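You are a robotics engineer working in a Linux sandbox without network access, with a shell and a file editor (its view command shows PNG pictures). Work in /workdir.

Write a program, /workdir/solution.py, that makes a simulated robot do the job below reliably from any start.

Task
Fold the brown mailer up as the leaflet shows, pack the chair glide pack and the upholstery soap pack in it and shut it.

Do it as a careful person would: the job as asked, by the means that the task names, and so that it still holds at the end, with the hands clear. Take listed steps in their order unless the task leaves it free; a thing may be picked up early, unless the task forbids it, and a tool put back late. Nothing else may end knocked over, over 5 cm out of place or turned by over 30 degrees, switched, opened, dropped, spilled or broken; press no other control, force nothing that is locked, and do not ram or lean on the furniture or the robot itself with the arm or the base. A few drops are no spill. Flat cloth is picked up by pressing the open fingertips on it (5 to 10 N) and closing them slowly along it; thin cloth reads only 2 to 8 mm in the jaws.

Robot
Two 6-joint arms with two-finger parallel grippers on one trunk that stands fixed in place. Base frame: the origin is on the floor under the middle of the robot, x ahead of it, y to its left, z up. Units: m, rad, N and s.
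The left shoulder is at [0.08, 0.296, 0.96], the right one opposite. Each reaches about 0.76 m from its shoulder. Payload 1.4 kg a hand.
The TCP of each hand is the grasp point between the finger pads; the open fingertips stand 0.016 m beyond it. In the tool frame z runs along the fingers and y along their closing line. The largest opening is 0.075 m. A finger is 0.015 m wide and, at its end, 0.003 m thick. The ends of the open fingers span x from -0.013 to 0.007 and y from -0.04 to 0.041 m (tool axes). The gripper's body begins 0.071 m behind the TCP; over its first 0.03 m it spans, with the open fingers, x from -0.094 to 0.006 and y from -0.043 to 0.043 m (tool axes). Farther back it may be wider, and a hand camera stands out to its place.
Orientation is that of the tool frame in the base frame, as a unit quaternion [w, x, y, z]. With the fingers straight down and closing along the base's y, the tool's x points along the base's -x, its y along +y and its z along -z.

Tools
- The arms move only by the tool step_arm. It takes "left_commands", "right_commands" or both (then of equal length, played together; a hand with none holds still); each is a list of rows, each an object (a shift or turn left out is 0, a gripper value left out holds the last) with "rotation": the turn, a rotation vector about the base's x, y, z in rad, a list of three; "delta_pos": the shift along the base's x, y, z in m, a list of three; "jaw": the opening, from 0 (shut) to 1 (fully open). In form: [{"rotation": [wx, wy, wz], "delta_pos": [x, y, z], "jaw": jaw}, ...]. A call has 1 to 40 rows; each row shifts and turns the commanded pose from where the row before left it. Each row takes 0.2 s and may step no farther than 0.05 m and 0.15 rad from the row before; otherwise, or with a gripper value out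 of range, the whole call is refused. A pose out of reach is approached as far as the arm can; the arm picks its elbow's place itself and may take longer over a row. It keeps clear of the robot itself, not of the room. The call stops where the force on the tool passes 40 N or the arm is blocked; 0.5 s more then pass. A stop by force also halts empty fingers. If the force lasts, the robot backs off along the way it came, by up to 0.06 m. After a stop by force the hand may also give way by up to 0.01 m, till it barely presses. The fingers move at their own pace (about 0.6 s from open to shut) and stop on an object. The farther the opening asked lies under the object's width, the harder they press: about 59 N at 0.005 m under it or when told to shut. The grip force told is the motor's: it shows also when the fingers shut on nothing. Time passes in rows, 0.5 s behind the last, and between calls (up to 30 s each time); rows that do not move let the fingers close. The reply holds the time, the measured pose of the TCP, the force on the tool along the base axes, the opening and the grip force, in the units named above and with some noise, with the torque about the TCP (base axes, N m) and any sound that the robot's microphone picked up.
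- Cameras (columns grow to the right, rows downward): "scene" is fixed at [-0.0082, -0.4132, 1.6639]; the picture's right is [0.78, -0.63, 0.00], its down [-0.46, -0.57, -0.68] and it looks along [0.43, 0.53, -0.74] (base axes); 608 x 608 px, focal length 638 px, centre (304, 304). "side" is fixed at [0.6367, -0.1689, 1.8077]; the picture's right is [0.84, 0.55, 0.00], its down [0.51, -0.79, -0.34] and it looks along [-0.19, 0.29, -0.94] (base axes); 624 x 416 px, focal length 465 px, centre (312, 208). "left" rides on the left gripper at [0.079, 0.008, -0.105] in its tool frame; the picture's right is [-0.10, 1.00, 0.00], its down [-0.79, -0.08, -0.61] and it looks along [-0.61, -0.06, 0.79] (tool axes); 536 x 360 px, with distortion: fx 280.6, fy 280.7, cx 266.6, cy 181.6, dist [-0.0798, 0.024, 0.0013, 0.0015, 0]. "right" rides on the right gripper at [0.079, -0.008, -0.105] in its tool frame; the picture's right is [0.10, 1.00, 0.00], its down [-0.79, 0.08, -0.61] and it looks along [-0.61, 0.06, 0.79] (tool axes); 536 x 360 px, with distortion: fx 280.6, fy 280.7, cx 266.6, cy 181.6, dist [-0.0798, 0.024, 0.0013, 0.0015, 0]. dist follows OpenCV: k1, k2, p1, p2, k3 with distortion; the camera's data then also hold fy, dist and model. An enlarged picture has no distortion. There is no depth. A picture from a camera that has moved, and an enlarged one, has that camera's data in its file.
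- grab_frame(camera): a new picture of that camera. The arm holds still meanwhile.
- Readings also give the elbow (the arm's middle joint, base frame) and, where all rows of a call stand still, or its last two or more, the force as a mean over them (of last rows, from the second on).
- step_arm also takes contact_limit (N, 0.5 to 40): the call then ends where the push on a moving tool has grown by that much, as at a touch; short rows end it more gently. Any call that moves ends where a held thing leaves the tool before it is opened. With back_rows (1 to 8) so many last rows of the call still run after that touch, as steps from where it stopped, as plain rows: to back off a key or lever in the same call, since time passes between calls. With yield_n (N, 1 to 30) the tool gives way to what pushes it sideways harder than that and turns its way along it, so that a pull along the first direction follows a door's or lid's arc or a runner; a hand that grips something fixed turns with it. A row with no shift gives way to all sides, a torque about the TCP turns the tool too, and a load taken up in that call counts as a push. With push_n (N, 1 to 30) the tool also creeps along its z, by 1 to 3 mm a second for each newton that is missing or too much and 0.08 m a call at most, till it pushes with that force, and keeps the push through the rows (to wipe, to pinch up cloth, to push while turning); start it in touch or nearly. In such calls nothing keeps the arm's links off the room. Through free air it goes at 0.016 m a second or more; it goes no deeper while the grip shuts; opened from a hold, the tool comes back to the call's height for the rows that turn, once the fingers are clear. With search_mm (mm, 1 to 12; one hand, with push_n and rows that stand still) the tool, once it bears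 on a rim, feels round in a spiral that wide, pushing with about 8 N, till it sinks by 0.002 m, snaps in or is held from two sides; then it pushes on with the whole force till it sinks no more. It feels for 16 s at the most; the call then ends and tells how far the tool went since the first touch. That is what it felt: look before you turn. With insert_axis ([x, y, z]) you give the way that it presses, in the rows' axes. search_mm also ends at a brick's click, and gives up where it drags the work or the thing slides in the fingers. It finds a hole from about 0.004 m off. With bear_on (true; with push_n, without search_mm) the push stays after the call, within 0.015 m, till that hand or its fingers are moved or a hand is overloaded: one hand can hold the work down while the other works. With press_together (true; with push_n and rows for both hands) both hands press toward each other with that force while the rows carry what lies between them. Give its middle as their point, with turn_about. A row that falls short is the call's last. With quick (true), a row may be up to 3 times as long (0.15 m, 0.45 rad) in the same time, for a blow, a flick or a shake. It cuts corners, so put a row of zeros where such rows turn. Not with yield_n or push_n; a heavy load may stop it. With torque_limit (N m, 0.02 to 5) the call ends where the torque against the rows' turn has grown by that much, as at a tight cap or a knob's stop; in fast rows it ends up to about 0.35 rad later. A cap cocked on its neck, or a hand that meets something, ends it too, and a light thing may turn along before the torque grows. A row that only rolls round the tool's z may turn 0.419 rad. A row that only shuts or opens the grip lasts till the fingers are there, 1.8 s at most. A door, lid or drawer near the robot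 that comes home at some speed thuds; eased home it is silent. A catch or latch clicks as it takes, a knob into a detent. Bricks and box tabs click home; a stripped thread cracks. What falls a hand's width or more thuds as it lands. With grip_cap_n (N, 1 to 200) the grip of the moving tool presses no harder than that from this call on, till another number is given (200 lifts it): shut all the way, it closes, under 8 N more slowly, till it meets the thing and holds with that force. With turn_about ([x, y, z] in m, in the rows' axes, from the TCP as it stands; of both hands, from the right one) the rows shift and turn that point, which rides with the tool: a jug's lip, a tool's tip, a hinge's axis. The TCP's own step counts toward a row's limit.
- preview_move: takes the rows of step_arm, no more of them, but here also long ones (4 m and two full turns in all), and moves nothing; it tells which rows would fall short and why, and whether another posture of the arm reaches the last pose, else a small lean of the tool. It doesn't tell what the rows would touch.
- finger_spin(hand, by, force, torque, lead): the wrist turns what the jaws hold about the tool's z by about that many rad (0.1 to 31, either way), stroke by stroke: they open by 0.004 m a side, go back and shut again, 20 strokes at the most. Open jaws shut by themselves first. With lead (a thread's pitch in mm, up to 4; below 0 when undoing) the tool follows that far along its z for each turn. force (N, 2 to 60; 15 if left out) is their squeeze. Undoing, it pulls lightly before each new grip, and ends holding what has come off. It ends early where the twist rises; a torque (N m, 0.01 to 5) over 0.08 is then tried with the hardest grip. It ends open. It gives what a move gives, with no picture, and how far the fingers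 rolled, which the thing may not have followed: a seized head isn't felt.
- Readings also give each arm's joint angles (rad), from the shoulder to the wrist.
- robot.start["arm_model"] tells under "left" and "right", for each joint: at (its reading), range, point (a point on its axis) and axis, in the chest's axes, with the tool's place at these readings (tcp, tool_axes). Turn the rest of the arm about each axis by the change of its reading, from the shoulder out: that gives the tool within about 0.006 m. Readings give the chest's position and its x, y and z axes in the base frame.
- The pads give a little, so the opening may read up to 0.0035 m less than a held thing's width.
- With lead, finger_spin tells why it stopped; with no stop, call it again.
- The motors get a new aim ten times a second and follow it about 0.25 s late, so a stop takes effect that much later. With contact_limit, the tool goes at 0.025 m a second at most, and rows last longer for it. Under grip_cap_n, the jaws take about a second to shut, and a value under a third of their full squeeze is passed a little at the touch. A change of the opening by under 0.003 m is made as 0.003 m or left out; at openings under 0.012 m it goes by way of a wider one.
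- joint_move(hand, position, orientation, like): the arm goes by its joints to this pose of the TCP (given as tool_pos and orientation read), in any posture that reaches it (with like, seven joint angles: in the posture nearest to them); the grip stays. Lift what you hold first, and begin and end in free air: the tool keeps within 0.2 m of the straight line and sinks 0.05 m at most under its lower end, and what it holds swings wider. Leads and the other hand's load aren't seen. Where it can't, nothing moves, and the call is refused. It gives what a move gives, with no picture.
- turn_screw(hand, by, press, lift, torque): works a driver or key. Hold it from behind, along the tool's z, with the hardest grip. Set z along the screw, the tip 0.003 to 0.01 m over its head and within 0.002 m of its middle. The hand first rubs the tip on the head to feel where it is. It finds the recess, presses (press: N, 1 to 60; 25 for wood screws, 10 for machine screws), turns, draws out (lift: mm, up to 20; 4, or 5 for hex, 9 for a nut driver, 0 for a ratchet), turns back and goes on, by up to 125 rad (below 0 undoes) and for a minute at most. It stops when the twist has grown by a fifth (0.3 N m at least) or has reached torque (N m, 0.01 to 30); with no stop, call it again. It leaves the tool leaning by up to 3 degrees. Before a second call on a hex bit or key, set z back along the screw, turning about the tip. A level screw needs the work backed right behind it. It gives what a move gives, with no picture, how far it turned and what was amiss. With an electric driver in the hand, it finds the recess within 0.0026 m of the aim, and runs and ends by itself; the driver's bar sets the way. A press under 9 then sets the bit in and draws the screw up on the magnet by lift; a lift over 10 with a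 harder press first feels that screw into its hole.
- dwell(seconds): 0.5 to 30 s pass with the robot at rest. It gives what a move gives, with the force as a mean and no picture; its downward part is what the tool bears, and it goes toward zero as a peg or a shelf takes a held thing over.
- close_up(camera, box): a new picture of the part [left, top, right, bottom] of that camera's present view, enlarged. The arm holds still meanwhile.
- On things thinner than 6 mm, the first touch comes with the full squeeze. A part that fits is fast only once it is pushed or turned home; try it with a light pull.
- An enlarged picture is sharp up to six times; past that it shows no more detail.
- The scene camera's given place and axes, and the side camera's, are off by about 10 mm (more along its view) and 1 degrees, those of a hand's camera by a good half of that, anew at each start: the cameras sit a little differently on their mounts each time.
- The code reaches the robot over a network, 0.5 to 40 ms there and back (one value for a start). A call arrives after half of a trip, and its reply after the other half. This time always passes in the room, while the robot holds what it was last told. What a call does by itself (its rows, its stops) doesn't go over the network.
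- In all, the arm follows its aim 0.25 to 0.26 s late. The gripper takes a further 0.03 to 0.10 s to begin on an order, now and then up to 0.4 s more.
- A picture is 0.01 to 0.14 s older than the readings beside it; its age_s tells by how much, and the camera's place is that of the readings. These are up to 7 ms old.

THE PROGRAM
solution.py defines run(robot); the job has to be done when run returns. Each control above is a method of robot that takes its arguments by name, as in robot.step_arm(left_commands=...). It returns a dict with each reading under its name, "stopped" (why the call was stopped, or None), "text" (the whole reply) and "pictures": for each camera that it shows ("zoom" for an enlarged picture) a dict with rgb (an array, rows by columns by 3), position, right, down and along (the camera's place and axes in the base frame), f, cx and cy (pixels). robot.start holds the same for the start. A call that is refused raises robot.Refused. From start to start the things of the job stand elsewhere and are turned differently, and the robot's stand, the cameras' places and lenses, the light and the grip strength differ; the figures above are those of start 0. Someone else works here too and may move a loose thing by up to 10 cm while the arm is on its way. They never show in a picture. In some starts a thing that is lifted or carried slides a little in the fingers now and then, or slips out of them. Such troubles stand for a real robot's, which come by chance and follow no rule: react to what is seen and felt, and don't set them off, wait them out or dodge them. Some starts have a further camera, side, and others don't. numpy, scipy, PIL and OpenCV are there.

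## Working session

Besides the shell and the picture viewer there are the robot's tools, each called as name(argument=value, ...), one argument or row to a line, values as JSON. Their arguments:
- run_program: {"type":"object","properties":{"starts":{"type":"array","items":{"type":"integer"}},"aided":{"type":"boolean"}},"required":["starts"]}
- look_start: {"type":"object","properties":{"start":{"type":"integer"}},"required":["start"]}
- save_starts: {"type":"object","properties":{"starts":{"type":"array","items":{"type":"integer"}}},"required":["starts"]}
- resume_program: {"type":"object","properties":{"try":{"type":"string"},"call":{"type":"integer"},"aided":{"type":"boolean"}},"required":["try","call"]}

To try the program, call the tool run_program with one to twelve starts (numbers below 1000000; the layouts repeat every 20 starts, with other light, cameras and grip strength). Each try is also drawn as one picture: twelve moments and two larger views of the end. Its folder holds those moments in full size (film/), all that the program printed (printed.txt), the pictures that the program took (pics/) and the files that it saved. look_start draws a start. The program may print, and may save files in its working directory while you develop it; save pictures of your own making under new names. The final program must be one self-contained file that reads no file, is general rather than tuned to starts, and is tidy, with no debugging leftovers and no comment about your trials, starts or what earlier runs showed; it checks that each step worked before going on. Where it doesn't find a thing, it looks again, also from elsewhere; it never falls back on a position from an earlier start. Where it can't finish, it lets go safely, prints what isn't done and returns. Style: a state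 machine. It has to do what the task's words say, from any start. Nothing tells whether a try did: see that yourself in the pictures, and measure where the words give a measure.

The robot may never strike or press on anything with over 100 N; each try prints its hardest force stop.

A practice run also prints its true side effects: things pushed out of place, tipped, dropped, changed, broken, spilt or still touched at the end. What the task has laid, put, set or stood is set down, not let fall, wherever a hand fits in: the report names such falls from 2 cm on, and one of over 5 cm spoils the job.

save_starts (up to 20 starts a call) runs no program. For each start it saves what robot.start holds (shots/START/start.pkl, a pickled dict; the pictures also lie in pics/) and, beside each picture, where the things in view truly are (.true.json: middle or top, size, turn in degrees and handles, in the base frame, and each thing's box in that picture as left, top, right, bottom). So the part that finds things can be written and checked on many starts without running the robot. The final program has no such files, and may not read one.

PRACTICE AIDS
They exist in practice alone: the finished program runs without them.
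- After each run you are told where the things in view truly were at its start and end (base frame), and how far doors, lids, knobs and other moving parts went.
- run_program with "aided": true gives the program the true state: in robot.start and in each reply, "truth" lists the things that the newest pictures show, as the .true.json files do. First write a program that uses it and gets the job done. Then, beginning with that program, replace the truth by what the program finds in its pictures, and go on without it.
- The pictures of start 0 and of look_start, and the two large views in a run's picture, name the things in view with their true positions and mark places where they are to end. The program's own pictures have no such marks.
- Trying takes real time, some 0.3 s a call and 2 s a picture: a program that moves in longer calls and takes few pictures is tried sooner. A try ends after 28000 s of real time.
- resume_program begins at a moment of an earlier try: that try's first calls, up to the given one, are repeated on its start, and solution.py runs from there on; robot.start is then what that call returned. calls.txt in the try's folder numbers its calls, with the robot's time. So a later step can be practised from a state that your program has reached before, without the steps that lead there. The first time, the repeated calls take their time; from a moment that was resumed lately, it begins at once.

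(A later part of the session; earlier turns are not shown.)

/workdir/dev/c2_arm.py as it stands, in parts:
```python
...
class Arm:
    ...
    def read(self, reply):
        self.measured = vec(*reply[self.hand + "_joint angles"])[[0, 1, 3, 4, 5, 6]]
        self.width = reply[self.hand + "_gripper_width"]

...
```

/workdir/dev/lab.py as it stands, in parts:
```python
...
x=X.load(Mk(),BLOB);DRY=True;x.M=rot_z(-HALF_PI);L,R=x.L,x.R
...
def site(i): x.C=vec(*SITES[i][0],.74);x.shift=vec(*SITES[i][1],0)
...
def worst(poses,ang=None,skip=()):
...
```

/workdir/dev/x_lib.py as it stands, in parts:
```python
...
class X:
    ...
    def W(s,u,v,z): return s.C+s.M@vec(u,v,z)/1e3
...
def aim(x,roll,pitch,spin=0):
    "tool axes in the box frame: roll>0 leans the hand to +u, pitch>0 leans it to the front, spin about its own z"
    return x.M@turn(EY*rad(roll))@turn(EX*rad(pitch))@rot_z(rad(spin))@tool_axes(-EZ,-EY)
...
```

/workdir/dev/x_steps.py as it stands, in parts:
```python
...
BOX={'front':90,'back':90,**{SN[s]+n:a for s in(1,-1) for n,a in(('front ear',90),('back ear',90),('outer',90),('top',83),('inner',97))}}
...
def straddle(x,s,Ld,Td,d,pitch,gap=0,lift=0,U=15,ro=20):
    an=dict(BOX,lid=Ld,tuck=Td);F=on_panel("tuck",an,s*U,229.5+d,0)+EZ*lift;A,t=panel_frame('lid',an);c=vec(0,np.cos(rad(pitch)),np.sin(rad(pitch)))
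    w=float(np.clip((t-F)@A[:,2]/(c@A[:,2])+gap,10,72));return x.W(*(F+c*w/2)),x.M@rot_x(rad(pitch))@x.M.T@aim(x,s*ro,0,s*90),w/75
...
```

```bash
cd /workdir/dev; cat c1_kin.py c0_cam.py x_geo.py lab.py dry.py build.py; for f in e19 e20 e22 e29 e30 e31 e32 e1 e12 e15 e16 e17 e18; do echo "#### $f"; cat $f.py; done
```

```text
import cv2
import numpy as np
from scipy.ndimage import map_coordinates
from scipy.spatial.transform import Rotation

# ---------------------------------------------------------------- geometry

HALF_PI = np.pi / 2
EX, EY, EZ = np.eye(3)
DOWN = np.diag([-1.0, 1.0, -1.0])
rad = np.radians


def vec(*values):
    return np.array(values, float)


def unit(v):
    return np.asarray(v, float) / np.linalg.norm(v)


def turn(rotvec):
    return cv2.Rodrigues(np.asarray(rotvec, float))[0]


def turn_of(matrix):
    return Rotation.from_matrix(matrix).as_rotvec()


def rot_x(a):
    c, s = np.cos(a), np.sin(a)
    return np.array([[1, 0, 0], [0, c, -s], [0, s, c]])


def rot_y(a):
    c, s = np.cos(a), np.sin(a)
    return np.array([[c, 0, s], [0, 1, 0], [-s, 0, c]])


def rot_z(a):
    c, s = np.cos(a), np.sin(a)
    return np.array([[c, -s, 0], [s, c, 0], [0, 0, 1]])


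def from_quaternion(q):
    return Rotation.from_quat([q[1], q[2], q[3], q[0]]).as_matrix()


def wrap(angle):
    return (angle + np.pi) % (2 * np.pi) - np.pi


# -------------------------------------------------------------- kinematics

SIDE = {"left": 1, "right": -1}
Q_LOW = vec(-2.583, -1.536, 0.035, -1.536, 0.035, -2.059)
Q_HIGH = vec(3.019, 2.059, 3.054, 1.536, 3.107, 2.059)
Q_MIDDLE = vec(0, 0.8, HALF_PI, 0.6, HALF_PI, 0)
WRIST_TO_TCP = vec(0.044, 0, 0.1663)
UPPER_ARM, FOREARM, WRIST_DROP = 0.264, vec(0.245, 0, 0.06), 0.074


def arm_root(hand):
    return vec(0.06, 0.3 * SIDE[hand], 0.96)


def chain(hand, q):
    """A point on each joint's axis, the axes, and the pose of the tool."""
    s = SIDE[hand]
    r1 = rot_z(-s * q[0])
    p1 = arm_root(hand)
    p2 = p1 + 0.02 * r1[:, 0]
    p3 = p2 + UPPER_ARM * (r1 @ rot_y(q[1]))[:, 2]
    p4 = p3 + r1 @ rot_y(q[1] + q[2] - HALF_PI) @ FOREARM
    r4 = r1 @ rot_y(q[1] + q[2] + q[3] - np.pi)
    wrist = p4 - WRIST_DROP * r4[:, 2]
    r5 = r4 @ rot_x(s * (q[4] - HALF_PI))
    tool = r5 @ rot_z(s * q[5]) @ DOWN
    points = np.array([p1, p2, p3, p4, wrist, wrist])
    axes = np.array([-s * EZ, r1[:, 1], r1[:, 1], r1[:, 1], s * r4[:, 0], s * r5[:, 2]])
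    return points, axes, wrist + tool @ WRIST_TO_TCP, tool


def inverse(hand, p, tool):
    """The joint angles for a pose of the tool, or None if it is too far."""
    s = SIDE[hand]
    w = p - tool @ WRIST_TO_TCP - arm_root(hand)
    azimuth = np.arctan2(w[1], w[0])
    m = rot_z(-azimuth) @ tool @ DOWN
    pitch = np.arctan2(m[0, 2], m[2, 2])
    r = np.hypot(w[0], w[1]) - 0.02 + WRIST_DROP * np.sin(pitch)
    z = w[2] + WRIST_DROP * np.cos(pitch)
    lower = np.linalg.norm(FOREARM)
    bend = (r * r + z * z - UPPER_ARM ** 2 - lower ** 2) / (2 * UPPER_ARM * lower)
    if abs(bend) > 1:
        return None
    bend = np.arccos(bend)
    q2 = np.arctan2(r, z) - np.arctan2(lower * np.sin(bend), UPPER_ARM + lower * np.cos(bend))
    q3 = bend + np.arctan2(FOREARM[2], FOREARM[0])
    q5 = HALF_PI + s * np.arcsin(np.clip(-m[1, 2], -1, 1))
    return vec(-s * azimuth, q2, q3, pitch - q2 - q3 + np.pi, q5, s * np.arctan2(m[1, 0], m[1, 1]))


def joint_margin(q):
    """How far the joints are from their ends and from a stretched elbow."""
    if q is None:
        return -1.0
    return min((q - Q_LOW).min(), (Q_HIGH - q).min(), (q[2] - 0.4) / 2)


def gravity_torques(hand, q):
    points, axes, _, tool = chain(hand, q)
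    centres = np.vstack([(points[1:4] + points[2:5]) / 2, points[4], points[4] + 0.07 * tool[:, 2]])
    weights = 9.81 * vec(1.47, 0.98, 0.47, 0.4, 0.7)
    torques = np.zeros(6)
    for j in range(1, 6):
        lever = weights[j - 1:] @ (centres[j - 1:] - points[j])
        torques[j] = lever[0] * axes[j, 1] - lever[1] * axes[j, 0]
    return torques


# ---------------------------------------------------------------- cameras


def camera_pose(picture):
    u, _, v = np.linalg.svd(np.column_stack([picture["right"], picture["down"], picture["along"]]))
    return u @ v, np.array(picture["position"], float)


def project(picture, pose, points):
    d = (np.atleast_2d(points) - pose[1]) @ pose[0]
    depth = np.maximum(d[:, 2], 1e-3)
    x, y = d[:, 0] / depth, d[:, 1] / depth
    if "dist" in picture:
        k1, k2, p1, p2 = picture["dist"][:4]
        r2 = np.minimum(x * x + y * y, 2.5)
        g = 1 + k1 * r2 + k2 * r2 * r2
        x, y = x * g + 2 * p1 * x * y + p2 * (r2 + 2 * x * x), y * g + p1 * (r2 + 2 * y * y) + 2 * p2 * x * y
    return np.column_stack([x * picture["f"] + picture["cx"], y * picture.get("fy", picture["f"]) + picture["cy"]])


# ---- clearance checks (dev only)
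from scipy.spatial import ConvexHull,cKDTree
def _hull_pts(V,step):
    V=np.array(V,float);h=ConvexHull(V);P=[]
    for a,b,c in V[h.simplices]:
        n=int(max(np.linalg.norm(a-b),np.linalg.norm(a-c),np.linalg.norm(b-c))/step)+1
        P+=[a+(b-a)*i/n+(c-a)*j/n for i in range(n+1) for j in range(n+1-i)]
    P=np.array(P);_,k=np.unique((P/(step*.7)).round(),axis=0,return_index=True);return np.vstack([P[k],V])
def _box(x0,x1,y,z0,z1,step=.012): return _hull_pts([(a,b,c) for a in(x0,x1) for b in(-y,y) for c in(z0,z1)],step)
_G={}
def hand_pts(arm,q,jaw):
    if not _G:
        _G['f']=np.vstack([_hull_pts(F,.005) for F in FING])
        _G['b']=np.vstack([_box(-.094,.006,.043,-.071,-.1),_box(-.085,.0,.06,-.1,-.125),_box(-.078,-.01,.035,-.125,-.2),_box(.06,.1,.024,-.095,-.135),_box(0,.07,.015,-.12,-.14)])
    p,T=arm.pose_at(q);f=np.vstack([(_G['f']+[0,jaw*.0375,0])*[1,s,1] for s in(1,-1)])
    pts=chain(arm.hand,q)[0];links=np.vstack([np.linspace(pts[i],pts[i+1],10) for i in(1,2,3)])
    return p+f@T.T,p+_G['b']@T.T,links,f[:,2]<0.016-.02
def panel_dist(x,P,ang,name):
    A,t=panel_frame(name,ang);Q=(((P-x.C)@x.M)*1e3-t)@A;poly=PANELS[name][3]
    a=poly;d=np.roll(poly,-1,0)-a;w=Q[:,None,:2]-a;s=np.clip((w*d).sum(2)/(d*d).sum(1),0,1);e=np.linalg.norm(w-s[...,None]*d,axis=2).min(1)
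    cr=((a[:,1]>Q[:,None,1])!=((a+d)[:,1]>Q[:,None,1]))&(w[...,0]<d[:,0]*w[...,1]/(d[:,1]+1e-12));e[cr.sum(1)%2==1]=0
    return np.hypot(e,np.maximum(np.abs(Q[:,2]-1.5)-1.5,0)).min()
def clearance(x,st,ang=None):
    "st: {hand:(q,jaw)} -> dict of clearances in mm"
    H={h:hand_pts(x.arms[h],*st[h]) for h in st};o={}
    l,r=H['left'],H['right'];A=np.vstack(l[:2]);B=np.vstack(r[:2]);tb=cKDTree(B)
    o['hands']=1e3*min(tb.query(A)[0].min(),cKDTree(r[1]).query(l[1])[0].min()-.02,tb.query(l[2])[0].min()-.04,cKDTree(r[2]).query(A)[0].min()-.04,cKDTree(r[2]).query(l[2])[0].min()-.08)
    for h,(f,b,k,shaft) in H.items():
        o[h[0]+':table']=1e3*(b[:,2].min()-.74);P=np.vstack([f,b]);o[h[0]+':joint']=300*joint_margin(st[h][0])
        o[h[0]+':plate']=1e3*np.hypot(np.maximum(P[:,0]-.17,0),np.maximum(np.abs(P[:,2]-.87)-.02,0)).min()
        D=getattr(x,'shift',vec(0,0,0));cyl=lambda P:np.hypot(np.maximum(np.linalg.norm((P-D)[:,:2]-[.55,.455],axis=1)-.034,0),np.maximum(P[:,2]-.923,0)).min()
        o[h[0]+':roller']=1e3*min(cyl(P),cyl(k)-.04);Q=P-D
        o[h[0]+':tray']=1e3*np.linalg.norm(np.maximum(np.abs(Q-[.435,-.235,.752])-[.108,.108,.013],0),axis=1).min()+8
        o[h[0]+':leaflet']=1e3*(((Q-[.75,0,.74])@[-.87,0,.5]).min())
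        for n in PANELS if ang else():
            o[h[0]+'b:'+n]=panel_dist(x,b,ang,n);o[h[0]+'f:'+n]=panel_dist(x,f[shaft],ang,n)+8
    return o
def check(x,paths,ang=None,lim=14):
    st={h:(a.q,a.jaw) for h,a in x.arms.items()};w={};n=max(len(p.rows) for p in paths)
    for k in list(range(0,n,3))+[n-1]:
        for p in paths:
            if p.rows: st[p.arm.hand]=p.rows[min(k,len(p.rows)-1)][:2]
        for key,v in clearance(x,st,ang).items(): w[key]=min(w.get(key,1e9),v)
    idle=[h[0]+'f:' for h in st if not any(p.arm.hand==h for p in paths)]+['rf:front','lf:front']*0
    return ' '.join(f'{k}={v:.0f}' for k,v in w.items() if v<lim and k[:3] not in idle)
import sys,os,pickle,numpy as np
exec(compile(open('/workdir/solution.py').read(),'solution.py','exec'))
class Mk: start=None
x=X.load(Mk(),BLOB);DRY=True;x.M=rot_z(-HALF_PI);L,R=x.L,x.R
SITES=[((.43,.075),(0,0)),((.42,.075),(-.15,0)),((.42,.175),(-.15,.1)),((.43,.175),(0,.1)),((.42,.215),(-.1,.15))]
def site(i): x.C=vec(*SITES[i][0],.74);x.shift=vec(*SITES[i][1],0)
PARK={'left':(vec(0,.1,1.6,1.4,1.57,0),0),'right':(vec(.3,.1,1.6,1.4,1.57,0),0)}
def worst(poses,ang=None,skip=()):
    "poses: list of {hand:(P,T,jaw)}"
    w={}
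    for ps in poses:
        st=dict(PARK);an=ps.pop('ang',ang)
        for h,(P,T,j) in ps.items():
            q=x.arms[h].joints_for(P,T)
            if q is None: return -99,'far'
            st[h]=(q,j)
        for k,v in clearance(x,st,an).items():
            if k=='hands' and len(ps)<2 or k!='hands' and not any(k[0]==h[0] for h in ps) or any(z in k for z in skip): continue
            if 'joint' in k: q=st['left' if k[0]=='l' else 'right'][0];k+=str(1+int(np.minimum(q-Q_LOW,Q_HIGH-q).argmin()))
            w[k]=min(w.get(k,1e9),v)
    k=min(w,key=w.get);return round(w[k]),k
import sys,io,contextlib,traceback,os,pickle,numpy as np
os.chdir('/tmp');g={};exec(compile(open('/workdir/solution.py').read(),'solution.py','exec'),g)
class Mock:
    class Refused(Exception): pass
    def __init__(s): s.x=None;s.start=pickle.load(open('/workdir/shots/9/start.pkl','rb'));s.t=0
    def reply(s):
        r={'stopped':None,'text':'','truth':[],'time_s':s.t,'pictures':{k:dict(s.start['pictures']['left']) for k in('zoom','left','right')}}
        for h,a in s.x.arms.items():
            q=a.q;r[h+'_joint angles']=[q[0],q[1],0,*q[2:]];r[h+'_gripper_width']=a.jaw*.075;r[h+'_wrist_force']=[0,0,0];r[h+'_finger_force']=0;r[h+'_ft_torque']=[0,0,0]
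        return r
    def __getattr__(s,n):
        def f(**k):
            s.t+=.5+.2*len(k.get('left_commands',k.get('right_commands',[])))+k.get('seconds',0);return s.reply()
        return f
m=Mock();load=g['X'].load
def ld(robot,blob): m.x=load(robot,blob);return m.x
g['X'].load=staticmethod(ld);g['DRY']=True
out=io.StringIO()
try:
    with contextlib.redirect_stdout(out): g['run'](m)
    print('dry ok',round(m.t),'s')
except Exception:
    print(out.getvalue()[-120:]);print(''.join(l[:170] for l in traceback.format_exc().splitlines(True)[-12:] if '^^' not in l and '~~' not in l))
if len(sys.argv)>1: print(out.getvalue())
print(*g['WARN'],sep='\n')
import sys,base64,zlib,glob,os
d='/workdir/dev/'
s=''.join(open(d+f).read() for f in('c1_kin.py','c0_cam.py','c2_arm.py','c3_box.py','x_lib.py','x_geo.py','x_steps.py'))
if len(sys.argv)>2: s+='BLOB=%r\n'%base64.b64encode(zlib.compress(open(glob.glob('/workdir/runs/'+sys.argv[2])[0],'rb').read()))
open('/workdir/solution.py','w').write(s+open(d+sys.argv[1]).read())
compile(open('/workdir/solution.py').read(),'s','exec')
#### e19
@guarded
def run(x,L,R):
    park(x,-1);press(x,1,30,0,12);fold_over(x,-1,(-160,0),(1,0),50,40,125,0,5,10,hold=1);unpress(x,1);park(x,1);look(x);print(x.state(1));x.pose();x.save('hook');grab(x,-1,60,-8,15)
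    C0,M0=x.C,x.M;rel=M0.T@(L.tip(True)[0]-C0),M0.T@L.tip(True)[1];x.C,x.M=vec(.43,.06,.74),rot_z(-HALF_PI);H=vec(0,-.0565,0)
    def base(f,psi,al=0):
        m=turn(f*turn_of(x.M@M0.T))@M0;t=rot_x(rad(psi));return C0+f*(x.C-C0)+m@(H-t@H+.0625*vec(0,np.cos(rad(al))-1,np.sin(rad(al)))),m@t
    def lp(p,f,psi,al=0): c,m=base(f,psi,al);p.line(c+m@rel[0],m@rel[1],rows=1)
    p=Path(L)
    for f in np.linspace(0,1,11)[1:]: lp(p,f,30*f,30*f)
    x.go(p.wait(1),say='moved')
    T=aim(x,15,8,90);P=x.W(20,-85,3)
    x.go(Path(R).swing(P-T[:,2]*.08,T).grip(0,3),free=1);x.go(Path(R).line(P-T[:,2]*.025))
    pl,pr=Path(L),Path(R).line(P,rows=6).line(force=[0,0,-8],rows=3)
    for f in np.linspace(0,1,7)[1:]: lp(pl,1,30+10*f,30-30*f)
    x.go(pl,pr.wait(1),say='pin');TT=55
    p=Path(L)
    for t in np.linspace(40,TT,9)[1:]: lp(p,1,t)
    x.go(p.wait(2),say='tilt');x.shot('side',x.W(0,0,50),.3);x.robot.dwell(seconds=15);T2=54
    p=Path(L)
    for t in np.linspace(TT,T2,6)[1:]: lp(p,1,t,(TT-t)*28)
    pr=Path(R).wait(2).line(force=[0,0,0],rows=2);x.go(p,rise(pr,110,x).wait(1),say='unpin');al=28
    def st(c,m,B,t,v):
        P,T=stick(x,c,m,B,t);A,_=panel_frame('lid',{'back':B});return P+m@A@EY*(v-250)/1e3,T
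    P,T=st(*base(1,T2,al),-9,T2,250)
    x.go(Path(R).swing(P-T[:,2]*.1,T),free=1);x.go(Path(R).line(P).wait(1),say='behind')
    pl,pr=Path(L),Path(R)
    for f in np.linspace(0,1,17)[1:]: t=T2*(1-f);lp(pl,1,t,al*max(0,1-2*f));pr.line(*st(*base(1,t,al*max(0,1-2*f)),-9+f*99,t,250-45*f),rows=1)
    x.go(pl.wait(2),pr.wait(2),say='down')
    def sw(a,b):
        p=Path(R)
        for t in np.linspace(a,b,15)[1:]: p.line(*st(x.C,x.M,t,0,np.interp(t,[90,140],[205,165])),rows=1)
        return p
    x.go(sw(90,157).wait(2),say='over');x.shot('side',x.W(0,0,50),.3);x.robot.dwell(seconds=25)
    p=sw(157,80);x.go(p.line(p.tip-p.tool[:,2]*.09).wait(2),say='off');park(x,1);let_go(x,-1);park(x,-1)
    x.shot('side',x.W(0,0,50),.25);print(x.state(1));x.pose();x.save('back')
    press(x,-1,-62,20,12,roll=35,pitches=(15,),spin=90)
    fold_over(x,1,(50,-56.5),(0,1),50,25,151,90,18,30)
    park(x,1);unpress(x,-1);park(x,-1);x.shot('side',x.W(0,40,50),.25);print(x.state(1));x.pose();x.save('front')
#### e20
@guarded
def run(x,L,R):
    take_front(x,1,29);x.shot('side',x.W(0,0,40),.22);print(x.state(1));x.pose();x.save('held')
    fold_ear(x,-1,1);x.shot('side',x.W(0,0,40),.22);fold_ear(x,-1,-1);x.shot('side',x.W(0,0,40),.22);x.save('ears')
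    fold_hook(x,-1,58);x.shot('side',x.W(0,0,40),.22);print(x.state(1));x.save('hook')
    roll_side(x,-1);park(x,-1);x.shot('side',x.W(0,0,40),.22);print(x.state(1));x.save('left')
#### e22
@guarded
def run(x,L,R):
    nudge_lid(x,-1);x.shot('side',x.W(0,0,40),.22);x.pose();x.save('ready')
    roll_side(x,-1);park(x,-1);x.shot('side',x.W(0,0,40),.18);print(x.state(1));x.save('left')
#### e29
@guarded
def run(x,L,R):
    x.go(rise(Path(L),120,x),grip_cap_n=200,say='up');park(x,-1);free_front(x,1);press_top(x,-1);park(x,-1);x.shot('side',x.W(0,0,40),.22);print(x.state(1));x.pose()
    take_front(x,-1,90);x.shot('side',x.W(0,0,40),.22);x.pose();x.save('held')
    fold_ear(x,1,1,B=89);x.shot('side',x.W(0,0,40),.22);fold_ear(x,1,-1);x.shot('side',x.W(0,0,40),.22);x.save('ears')
    fold_hook(x,1,50);x.shot('side',x.W(0,0,40),.22);print(x.state(1));x.save('hook')
    roll_side(x,1);park(x,1);free_front(x,-1);press_top(x,1);park(x,1);x.shot('side',x.W(0,0,40),.22);print(x.state(1));x.pose();x.save('right')
#### e30
@guarded
def run(x,L,R):
    roll_side(x,1);park(x,1);free_front(x,-1);park(x,1);x.shot('side',x.W(0,0,40),.22);print(x.state(1));x.pose();x.save('right')
#### e31
@guarded
def run(x,L,R):
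    sh=lambda:(x.shot('side',x.W(0,20,80),.2),print(x.state(1)));x.ang=dict(BOX)
    hold_side(x,-1);fold_tuck(x);sh();x.pose();x.save('tuck');x.ang['tuck']=60
    fold_wing(x,1);x.ang['right wing']=95;park(x,1);free_front(x,-1);sh();x.pose()
    hold_side(x,1);fold_wing(x,-1);x.ang['left wing']=95;park(x,-1);free_front(x,1);sh();x.pose();x.save('wings')
    shut(x,-1);park(x,-1);sh();x.save('shut')
#### e32
@guarded
def run(x,L,R):
    sh=lambda:(x.shot('side',x.W(0,20,80),.16),print(x.state(1)))
    shut(x,-1);park(x,-1);sh();x.save('shut')
#### e1
def run(robot):
    x=X(robot);L,R=x.L,x.R
    x.calibrate('left')
    x.go(Path(L).swing(vec(0.3,0.3,0.92),DOWN).wait(3),free=1)
    x.go(Path(R).swing(vec(0.35,-0.1,0.92),rot_z(0.6)@DOWN).wait(3),free=1)
    x.calibrate('right',7)
    x.go(Path(R).swing(vec(0.35,-0.15,0.92),rot_z(0.6)@DOWN).wait(3),free=1)
    t=x.tool((0,0,-1),(0,-1,0))
    x.go(Path(L).swing(x.W(0,0,60),t).wait(3),say='above',free=1)
    x.shot('side',x.W(0,60,0),0.27)
    x.save('cal')
#### e12
@guarded
def run(x,L,R):
    park(x,1);park(x,-1)
    grab_inner(x,1,52,10)
    x.go(carry(x,Path(R),vec(.37,.11,.74),rot_z(-HALF_PI)).wait(2),say='moved');let_go(x,1);x.pose()
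    press(x,1,45,0);raise_inner(x,-1);unpress(x,1);park(x,1)
    look(x);x.pose();x.save('both')
    grab_inner(x,-1,52,-10)
    C0,M0=x.C,x.M;rel=M0.T@(L.tip(True)[0]-C0),M0.T@L.tip(True)[1];x.C,x.M=vec(.40,.09,.74),rot_z(-HALF_PI);H=vec(0,-.0565,0)
    def base(f,psi):
        m=turn(f*turn_of(x.M@M0.T))@M0;t=rot_x(rad(psi));return C0+f*(x.C-C0)+m@(H-t@H),m@t
    def lp(p,f,psi,rows=1): c,m=base(f,psi);p.line(c+m@rel[0],m@rel[1],rows=rows)
    p=Path(L)
    for f in np.linspace(0,1,13)[1:]: lp(p,f,30*f)
    x.go(p.wait(2),say='tilt')
    def wing(psi,th,el,yaw,depth=22):
        c,m=base(1,psi);A,t=panel_frame('lid',{'back':th});U,r,n=(m@A).T
        back=x.M@vec(np.cos(rad(el))*np.cos(rad(yaw)),-np.cos(rad(el))*np.sin(rad(yaw)),np.sin(rad(el)))
        w=unit(back-r*(back@r));y=np.cross(w,r);T=np.column_stack([np.cross(y,-back),y,-back])
        if T[:,0]@r>0: T=T@rot_z(np.pi)
        return c+m@(A@vec(82.5,180,1.5)+t)/1e3+w*depth/1e3,T
    P,T=wing(30,-3,20,15);flat=c0=wing(30,-3,0,0)[0]
    x.go(Path(R).swing(flat-T[:,2]*.07,T).grip(1,3),free=1,say='R')
    x.go(Path(R).line(flat).grip(0,1).line(P,rows=3).wait(5),say='wing',grip_cap_n=4);print(R.width)
    x.shot('side',x.W(0,60,50),.27)
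    pl,pr=Path(L),Path(R)
    for f in np.linspace(0,1,13)[1:]: lp(pl,1,30-30*f);pr.line(*wing(30-30*f,-3+48*f,20+5*f,15),rows=1)
    x.go(pl.wait(2),pr.wait(2),say='45')
    for a,b in((45,90),(90,115)):
        pr=Path(R)
        for t in np.arange(a+5,b+1,5): pr.line(*wing(0,t,25+min(10,(t-45)/5),15-(t-45)/4),rows=1)
        x.go(pr.wait(2),say=b)
    x.shot('side',x.W(0,20,50),.27);print(x.state());x.save('b115')
#### e15
@guarded
def run(x,L,R):
    park(x,-1);press(x,1,55,150,15,roll=30);pry(x,-1,(-135.7,186),(1,0),53,second=95,lean=4,tilts=(0,10,20));unpress(x,1);park(x,1);x.save('wing')
    press(x,1,40,-20,10,roll=20,pitches=(5,))
    W=lambda th,d=28:wing_pose(x,-1,th,np.interp(th,[0,90,150],[47,45,35]),np.interp(th,[0,90,150],[15,25,46]),d)
    P,T=W(0);x.go(Path(L).swing(P-T[:,2]*.07,T).grip(.5,3),free=1)
    x.go(Path(L).line(P).grip(0,7),say='pinch',grip_cap_n=4)
    def sw(a,b):
        p=Path(L)
        for t in np.arange(a+5,b+1,5): p.line(*W(t),rows=1)
        x.go(p.wait(2),say=b,ang={'back':b,'left wing':0})
    sw(0,35);sw(35,70);x.shot('side',x.W(0,40,50),.25)
    unpress(x,1);grab_inner(x,1,52,10)
    pl,pr=Path(L),Path(R);C0,M0=x.C,x.M;rel=M0.T@(pr.tip-C0),M0.T@pr.tool
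    for f in np.linspace(0,1,11)[1:]:
        x.C=C0+f*(vec(.42,.095,.74)-C0);x.M=turn(f*turn_of(rot_z(-HALF_PI)@M0.T))@M0
        pr.line(x.C+x.M@rel[0],x.M@rel[1],rows=1);pl.line(*W(70+40*f),rows=1)
    x.go(pl.wait(2),pr.wait(2),say=110);sw(110,150);x.shot('side',x.W(0,0,50),.25);print(x.state(1));x.save('b150')
    x.robot.dwell(seconds=25)
    p=Path(L)
    for t in np.arange(145,94,-5): p.line(*W(t),rows=1)
    p.grip(.5,4);x.go(p.line(p.tip-p.tool[:,2]*.07).wait(2),say='off');park(x,-1);let_go(x,1);park(x,1);x.shot('side',x.W(0,40,50),.25);print(x.state(1));x.pose();x.save('back')
#### e16
@guarded
def run(x,L,R):
    press(x,1,45,-35,15,roll=10,pitches=(12,),spin=90)
    take_wing(x,-1,0)
    for a,b in((0,60),(60,104)): x.go(swing_back(x,-1,a,b).wait(2),say=b,ang={'back':b})
    x.robot.dwell(seconds=20);drop_wing(x,-1,104,62);unpress(x,1);park(x,1);park(x,-1);look(x);print(x.state(1));x.pose()
    grab_inner(x,-1,38,-10);x.go(carry(x,Path(L),vec(.41,.095,.74),rot_z(-HALF_PI)).wait(2),say='moved');x.save('half');x.pose()
    take_wing(x,1,52)
    for a,b in((52,110),(110,160)): x.go(swing_back(x,1,a,b).wait(2),say=b)
    x.robot.dwell(seconds=25);drop_wing(x,1,160,95);park(x,1)
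    x.go(carry(x,Path(L),vec(.45,.095,.74),rot_z(-HALF_PI)).wait(2),say='moved');let_go(x,-1);park(x,-1)
    x.shot('side',x.W(0,40,50),.25);print(x.state(1));x.pose();x.save('back')
    press(x,-1,-45,-5,20,roll=35,pitches=(15,))
    pry(x,1,(45,-119),(0,1),62.5,second=0,spin=90,tilts=(10,),tops=(40,70))
    fold_over(x,1,(50,-56.5),(0,1),50,30,151,90,18,20)
    park(x,1);unpress(x,-1);park(x,-1);x.shot('side',x.W(0,40,50),.25);print(x.state(1));x.pose();x.save('front')
#### e17
@guarded
def run(x,L,R):
    park(x,1);P=x.W(-100,-100,130);x.go(Path(L).swing(P,aim(x,0,0,-45)).wait(1),free=1)
    press(x,1,55,30,12,roll=25,pitches=(10,20))
    a=L;s=-1;n=EY;Ln=62.5;H=vec(-62,-56.5,0);J=.6
    for lean,N,D,dz in((7,3,7,0),(7,4.5,9,-4),(12,3,7,-3),(20,3,6,-3),(30,3,5,-3)):
        T=x.M@turn(EX*rad(lean))@x.M.T@aim(x,0,0,-90)
        P=lambda r,z:pad(x,H-n*r+EZ*z,T,n,J);F=lambda f,d=0,t=0:x.M@(n*f*np.cos(rad(t))-EZ*(d+f*np.sin(rad(t))))
        arc=lambda t,m=0:P(Ln*np.cos(rad(t)),Ln*np.sin(rad(t))-m)
        x.go(Path(a).grip(J).line(force=F(0)).swing(P(Ln+8,40),T).wait(2),free=1)
        x.go(Path(a).line(P(Ln+6,8)).line(P(Ln+3,0),force=F(0,2),rows=4).line(P(Ln,0),force=F(N,2),rows=5).wait(2),say=f'{lean},{N} in')
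        x.go(Path(a).line(P(Ln,0),force=F(N,D),rows=4).wait(4),say='down')
        p=Path(a).line(force=F(N,3),rows=1)
        for t in(8,16,24): p.line(arc(t,-dz),force=F(N,0,t/2),rows=1)
        x.go(p,say='lift')
        x.go(Path(a).line(P(Ln+7,Ln*.45),force=F(0),rows=3),say='rest')
#### e18
@guarded
def run(x,L,R):
    park(x,-1);grab(x,-1,38,-15)
    C0,M0=x.C,x.M;rel=M0.T@(L.tip(True)[0]-C0),M0.T@L.tip(True)[1];x.C,x.M=vec(.43,.095,.74),rot_z(-HALF_PI);H=vec(0,-.0565,0)
    def base(f,psi):
        m=turn(f*turn_of(x.M@M0.T))@M0;t=rot_x(rad(psi));return C0+f*(x.C-C0)+m@(H-t@H),m@t
    def lp(p,f,psi,rows=1): c,m=base(f,psi);p.line(c+m@rel[0],m@rel[1],rows=rows)
    p=Path(L)
    for f in np.linspace(0,1,9)[1:]: lp(p,f,0)
    x.go(p.wait(1),say='moved');TT=60
    for a,b in((0,30),(30,TT)):
        p=Path(L)
        for t in np.linspace(a,b,9)[1:]: lp(p,1,t)
        x.go(p.wait(2),say=f'tilt{b}')
    P,T=stick(x,*base(1,TT),-9,TT)
    x.go(Path(R).swing(P-T[:,2]*.1,T).grip(0,3),free=1);x.go(Path(R).line(P).wait(1),say='behind');x.shot('side',x.W(0,40,100),.3);x.robot.dwell(seconds=10)
    for a,b in((0,.5),(.5,1)):
        pl,pr=Path(L),Path(R)
        for f in np.linspace(a,b,9)[1:]: t=TT*(1-f);lp(pl,1,t);pr.line(*stick(x,*base(1,t),-9+f*99,t),rows=1)
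        x.go(pl.wait(2),pr.wait(2),say=f'down{b}')
    def sw(a,b):
        p=Path(R)
        for t in np.linspace(a,b,15)[1:]: p.line(*stick(x,x.C,x.M,t,0),rows=1)
        return p
    x.go(sw(90,157).wait(2),say='over');x.shot('side',x.W(0,0,50),.3);x.robot.dwell(seconds=25)
    p=sw(157,80);x.go(p.line(p.tip-p.tool[:,2]*.09).wait(2),say='off');park(x,1)
    x.shot('side',x.W(0,0,50),.25);print(x.state(1));x.save('back')
```

```bash
cd /workdir/runs/059_start9; cat printed.txt; ls . film pics; cat /workdir/dev/k0.py | head -30
```

```text
(15, 78) w60 l (-17,19,174) d(-2,1,0) f(0,-0,-2) B=91 L=11 T=85
(30, 93) w56 l (-19,-9,139) d(-4,-5,-4) f(0,1,-2) L=31 T=95
(42, 110) w46 l (-19,-18,118) d(-4,-5,1) f(1,2,-5) L=44 T=102 lw=88
UNFINISHED a motion was stopped: stopped in row 10 (left hand): the held thing left the tool; the commanded pose is now the measured one F=90 B=91 L=44 T=102 lbe=90 lo=90 lt=85 rt=87 li=94 ri=92 lw=88 rw=88
.:
calls.txt
film
film.png
pics
printed.txt
solution.py

film:
00_802s.png
01_802s.png
02_846s.png
03_846s.png
04_846s.png
05_894s.png
06_894s.png
07_944s.png
08_944s.png
09_944s.png
10_956s.png
11_956s.png

pics:
404_zoom.json
404_zoom.png
import pickle,numpy as np
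from scipy.spatial.transform import Rotation as Rot
np.set_printoptions(precision=4,suppress=True,linewidth=200)
for s in (0,7,15):
  st=pickle.load(open(f'shots/{s}/start.pkl','rb'))
  for h in('left','right'):
    m=st['arm_model'][h]
    P=np.array(m['point']);A=np.array(m['axis']);tcp=np.array(m['tcp']);R=np.array(m['tool_axes']).T
    q=np.array(m['at']); 
    tgt=np.array([0,0,0,np.pi/2,np.pi/2,np.pi/2,0])
    for i in (0,1,3,4,5,6):
        r=Rot.from_rotvec(A[i]/np.linalg.norm(A[i])*(tgt[i]-q[i])).as_matrix()
        P[i+1:]=(P[i+1:]-P[i])@r.T+P[i];A[i+1:]=A[i+1:]@r.T;tcp=r@(tcp-P[i])+P[i];R=r@R
    if s==0: print(h);print(np.c_[P,A])
    print(tcp,R.ravel())
    c=st['pictures'][h];o=st[h+'_orientation'];Rt=Rot.from_quat(o[1:]+o[:1]).as_matrix()
    print('  cam',Rt.T@(c['position']-st[h+'_tool_pos']),Rt.T@c['right'],Rt.T@c['along'],c['f'],c['cx'],c['cy'],c['dist'],c['rgb'].shape)
for s in range(20):
  st=pickle.load(open(f'shots/{s}/start.pkl','rb'))
  print(s,st['left_tool_pos'],st['right_tool_pos'],[(k,round(p['f']),p['rgb'].shape[:2]) for k,p in st['pictures'].items()],st['pictures']['side']['position'])
```

View /workdir/runs/059_start9/pics/404_zoom.png

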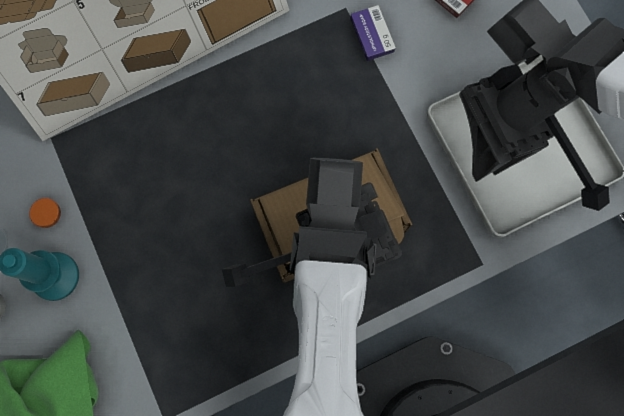

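View /workdir/start0/pics/000_scene.png

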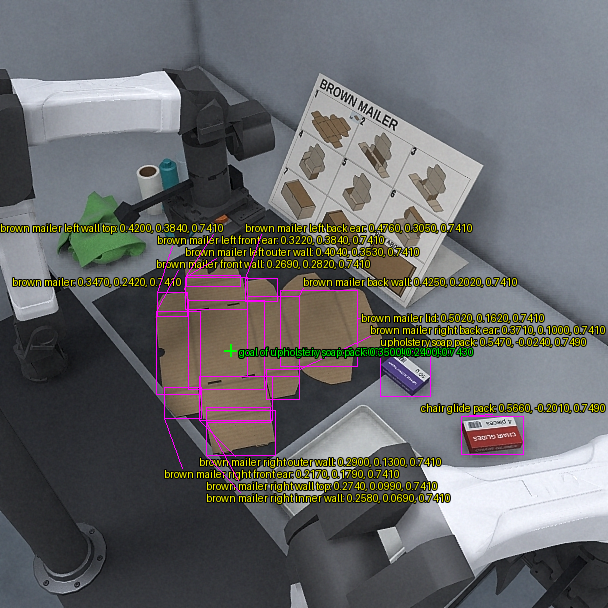

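```bash
cd /workdir/dev; export OMP_NUM_THREADS=1; python3 build.py e32.py '058*/wings.state'; cat > /tmp/q.py <<'E'
exec(open('/workdir/dev/lab.py').read())
an=lambda l,t:dict(BOX,lid=l,tuck=t,**{'left wing':92,'right wing':92})
keys=[(0,60,40,6,20),(30,90,40,6,13),(50,110,42,6,0),(60,120,42,10,0),(68,114,40,16,0)]
for U,ro in((15,20),(0,25),(-15,30)):
  for hr,hp,sp,hv in((45,10,0,10),(50,20,0,0),(45,10,90,10),(40,25,0,0),(55,20,0,0)):
    o=[]
    for i in range(5):
        site(i);ps=[]
        for l,t,d,pi,g in keys:
            ps.append({'ang':an(l,t),'left':straddle(x,-1,l,t,d,pi,g,U=U,ro=ro),'right':(x.W(90.5,hv,66),aim(x,hr,hp,sp),0)})
        o.append(worst(ps,skip=('lf:tuck','lf:lid')))
    print(U,ro,hr,hp,sp,hv,o)
E
python3 /tmp/q.py
```

```text
15 20 45 10 0 10 [(25, 'rf:right wing'), (25, 'rf:right wing'), (25, 'rf:right wing'), (25, 'rf:right wing'), (25, 'rf:right wing')]
15 20 50 20 0 0 [(25, 'rf:right top'), (25, 'rf:right top'), (25, 'rf:right top'), (25, 'rf:right top'), (25, 'rf:right top')]
15 20 45 10 90 10 [(8, 'rf:lid'), (8, 'rf:lid'), (8, 'rf:lid'), (8, 'rf:lid'), (8, 'rf:lid')]
15 20 40 25 0 0 [(21, 'rf:right wing'), (21, 'rf:right wing'), (21, 'rf:right wing'), (21, 'rf:right wing'), (21, 'rf:right wing')]
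15 20 55 20 0 0 [(25, 'rf:right outer'), (25, 'rf:right outer'), (25, 'rf:right outer'), (25, 'rf:right outer'), (25, 'rf:right outer')]
0 25 45 10 0 10 [(25, 'rf:right wing'), (25, 'rf:right wing'), (25, 'rf:right wing'), (25, 'rf:right wing'), (25, 'rf:right wing')]
0 25 50 20 0 0 [(25, 'rf:right top'), (25, 'rf:right top'), (25, 'rf:right top'), (25, 'rf:right top'), (25, 'rf:right top')]
0 25 45 10 90 10 [(8, 'rf:lid'), (8, 'rf:lid'), (8, 'rf:lid'), (8, 'rf:lid'), (8, 'rf:lid')]
0 25 40 25 0 0 [(21, 'rf:right wing'), (21, 'rf:right wing'), (21, 'rf:right wing'), (21, 'rf:right wing'), (21, 'rf:right wing')]
0 25 55 20 0 0 [(25, 'rf:right outer'), (25, 'rf:right outer'), (25, 'rf:right outer'), (25, 'rf:right outer'), (25, 'rf:right outer')]
-15 30 45 10 0 10 [(25, 'rf:right wing'), (25, 'rf:right wing'), (25, 'rf:right wing'), (25, 'rf:right wing'), (25, 'rf:right wing')]
-15 30 50 20 0 0 [(25, 'rf:right top'), (25, 'rf:right top'), (25, 'rf:right top'), (25, 'rf:right top'), (25, 'rf:right top')]
-15 30 45 10 90 10 [(8, 'rf:lid'), (8, 'rf:lid'), (8, 'rf:lid'), (8, 'rf:lid'), (8, 'rf:lid')]
-15 30 40 25 0 0 [(21, 'rf:right wing'), (21, 'rf:right wing'), (21, 'rf:right wing'), (21, 'rf:right wing'), (21, 'rf:right wing')]
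-15 30 55 20 0 0 [(25, 'rf:right outer'), (25, 'rf:right outer'), (25, 'rf:right outer'), (25, 'rf:right outer'), (25, 'rf:right outer')]
```

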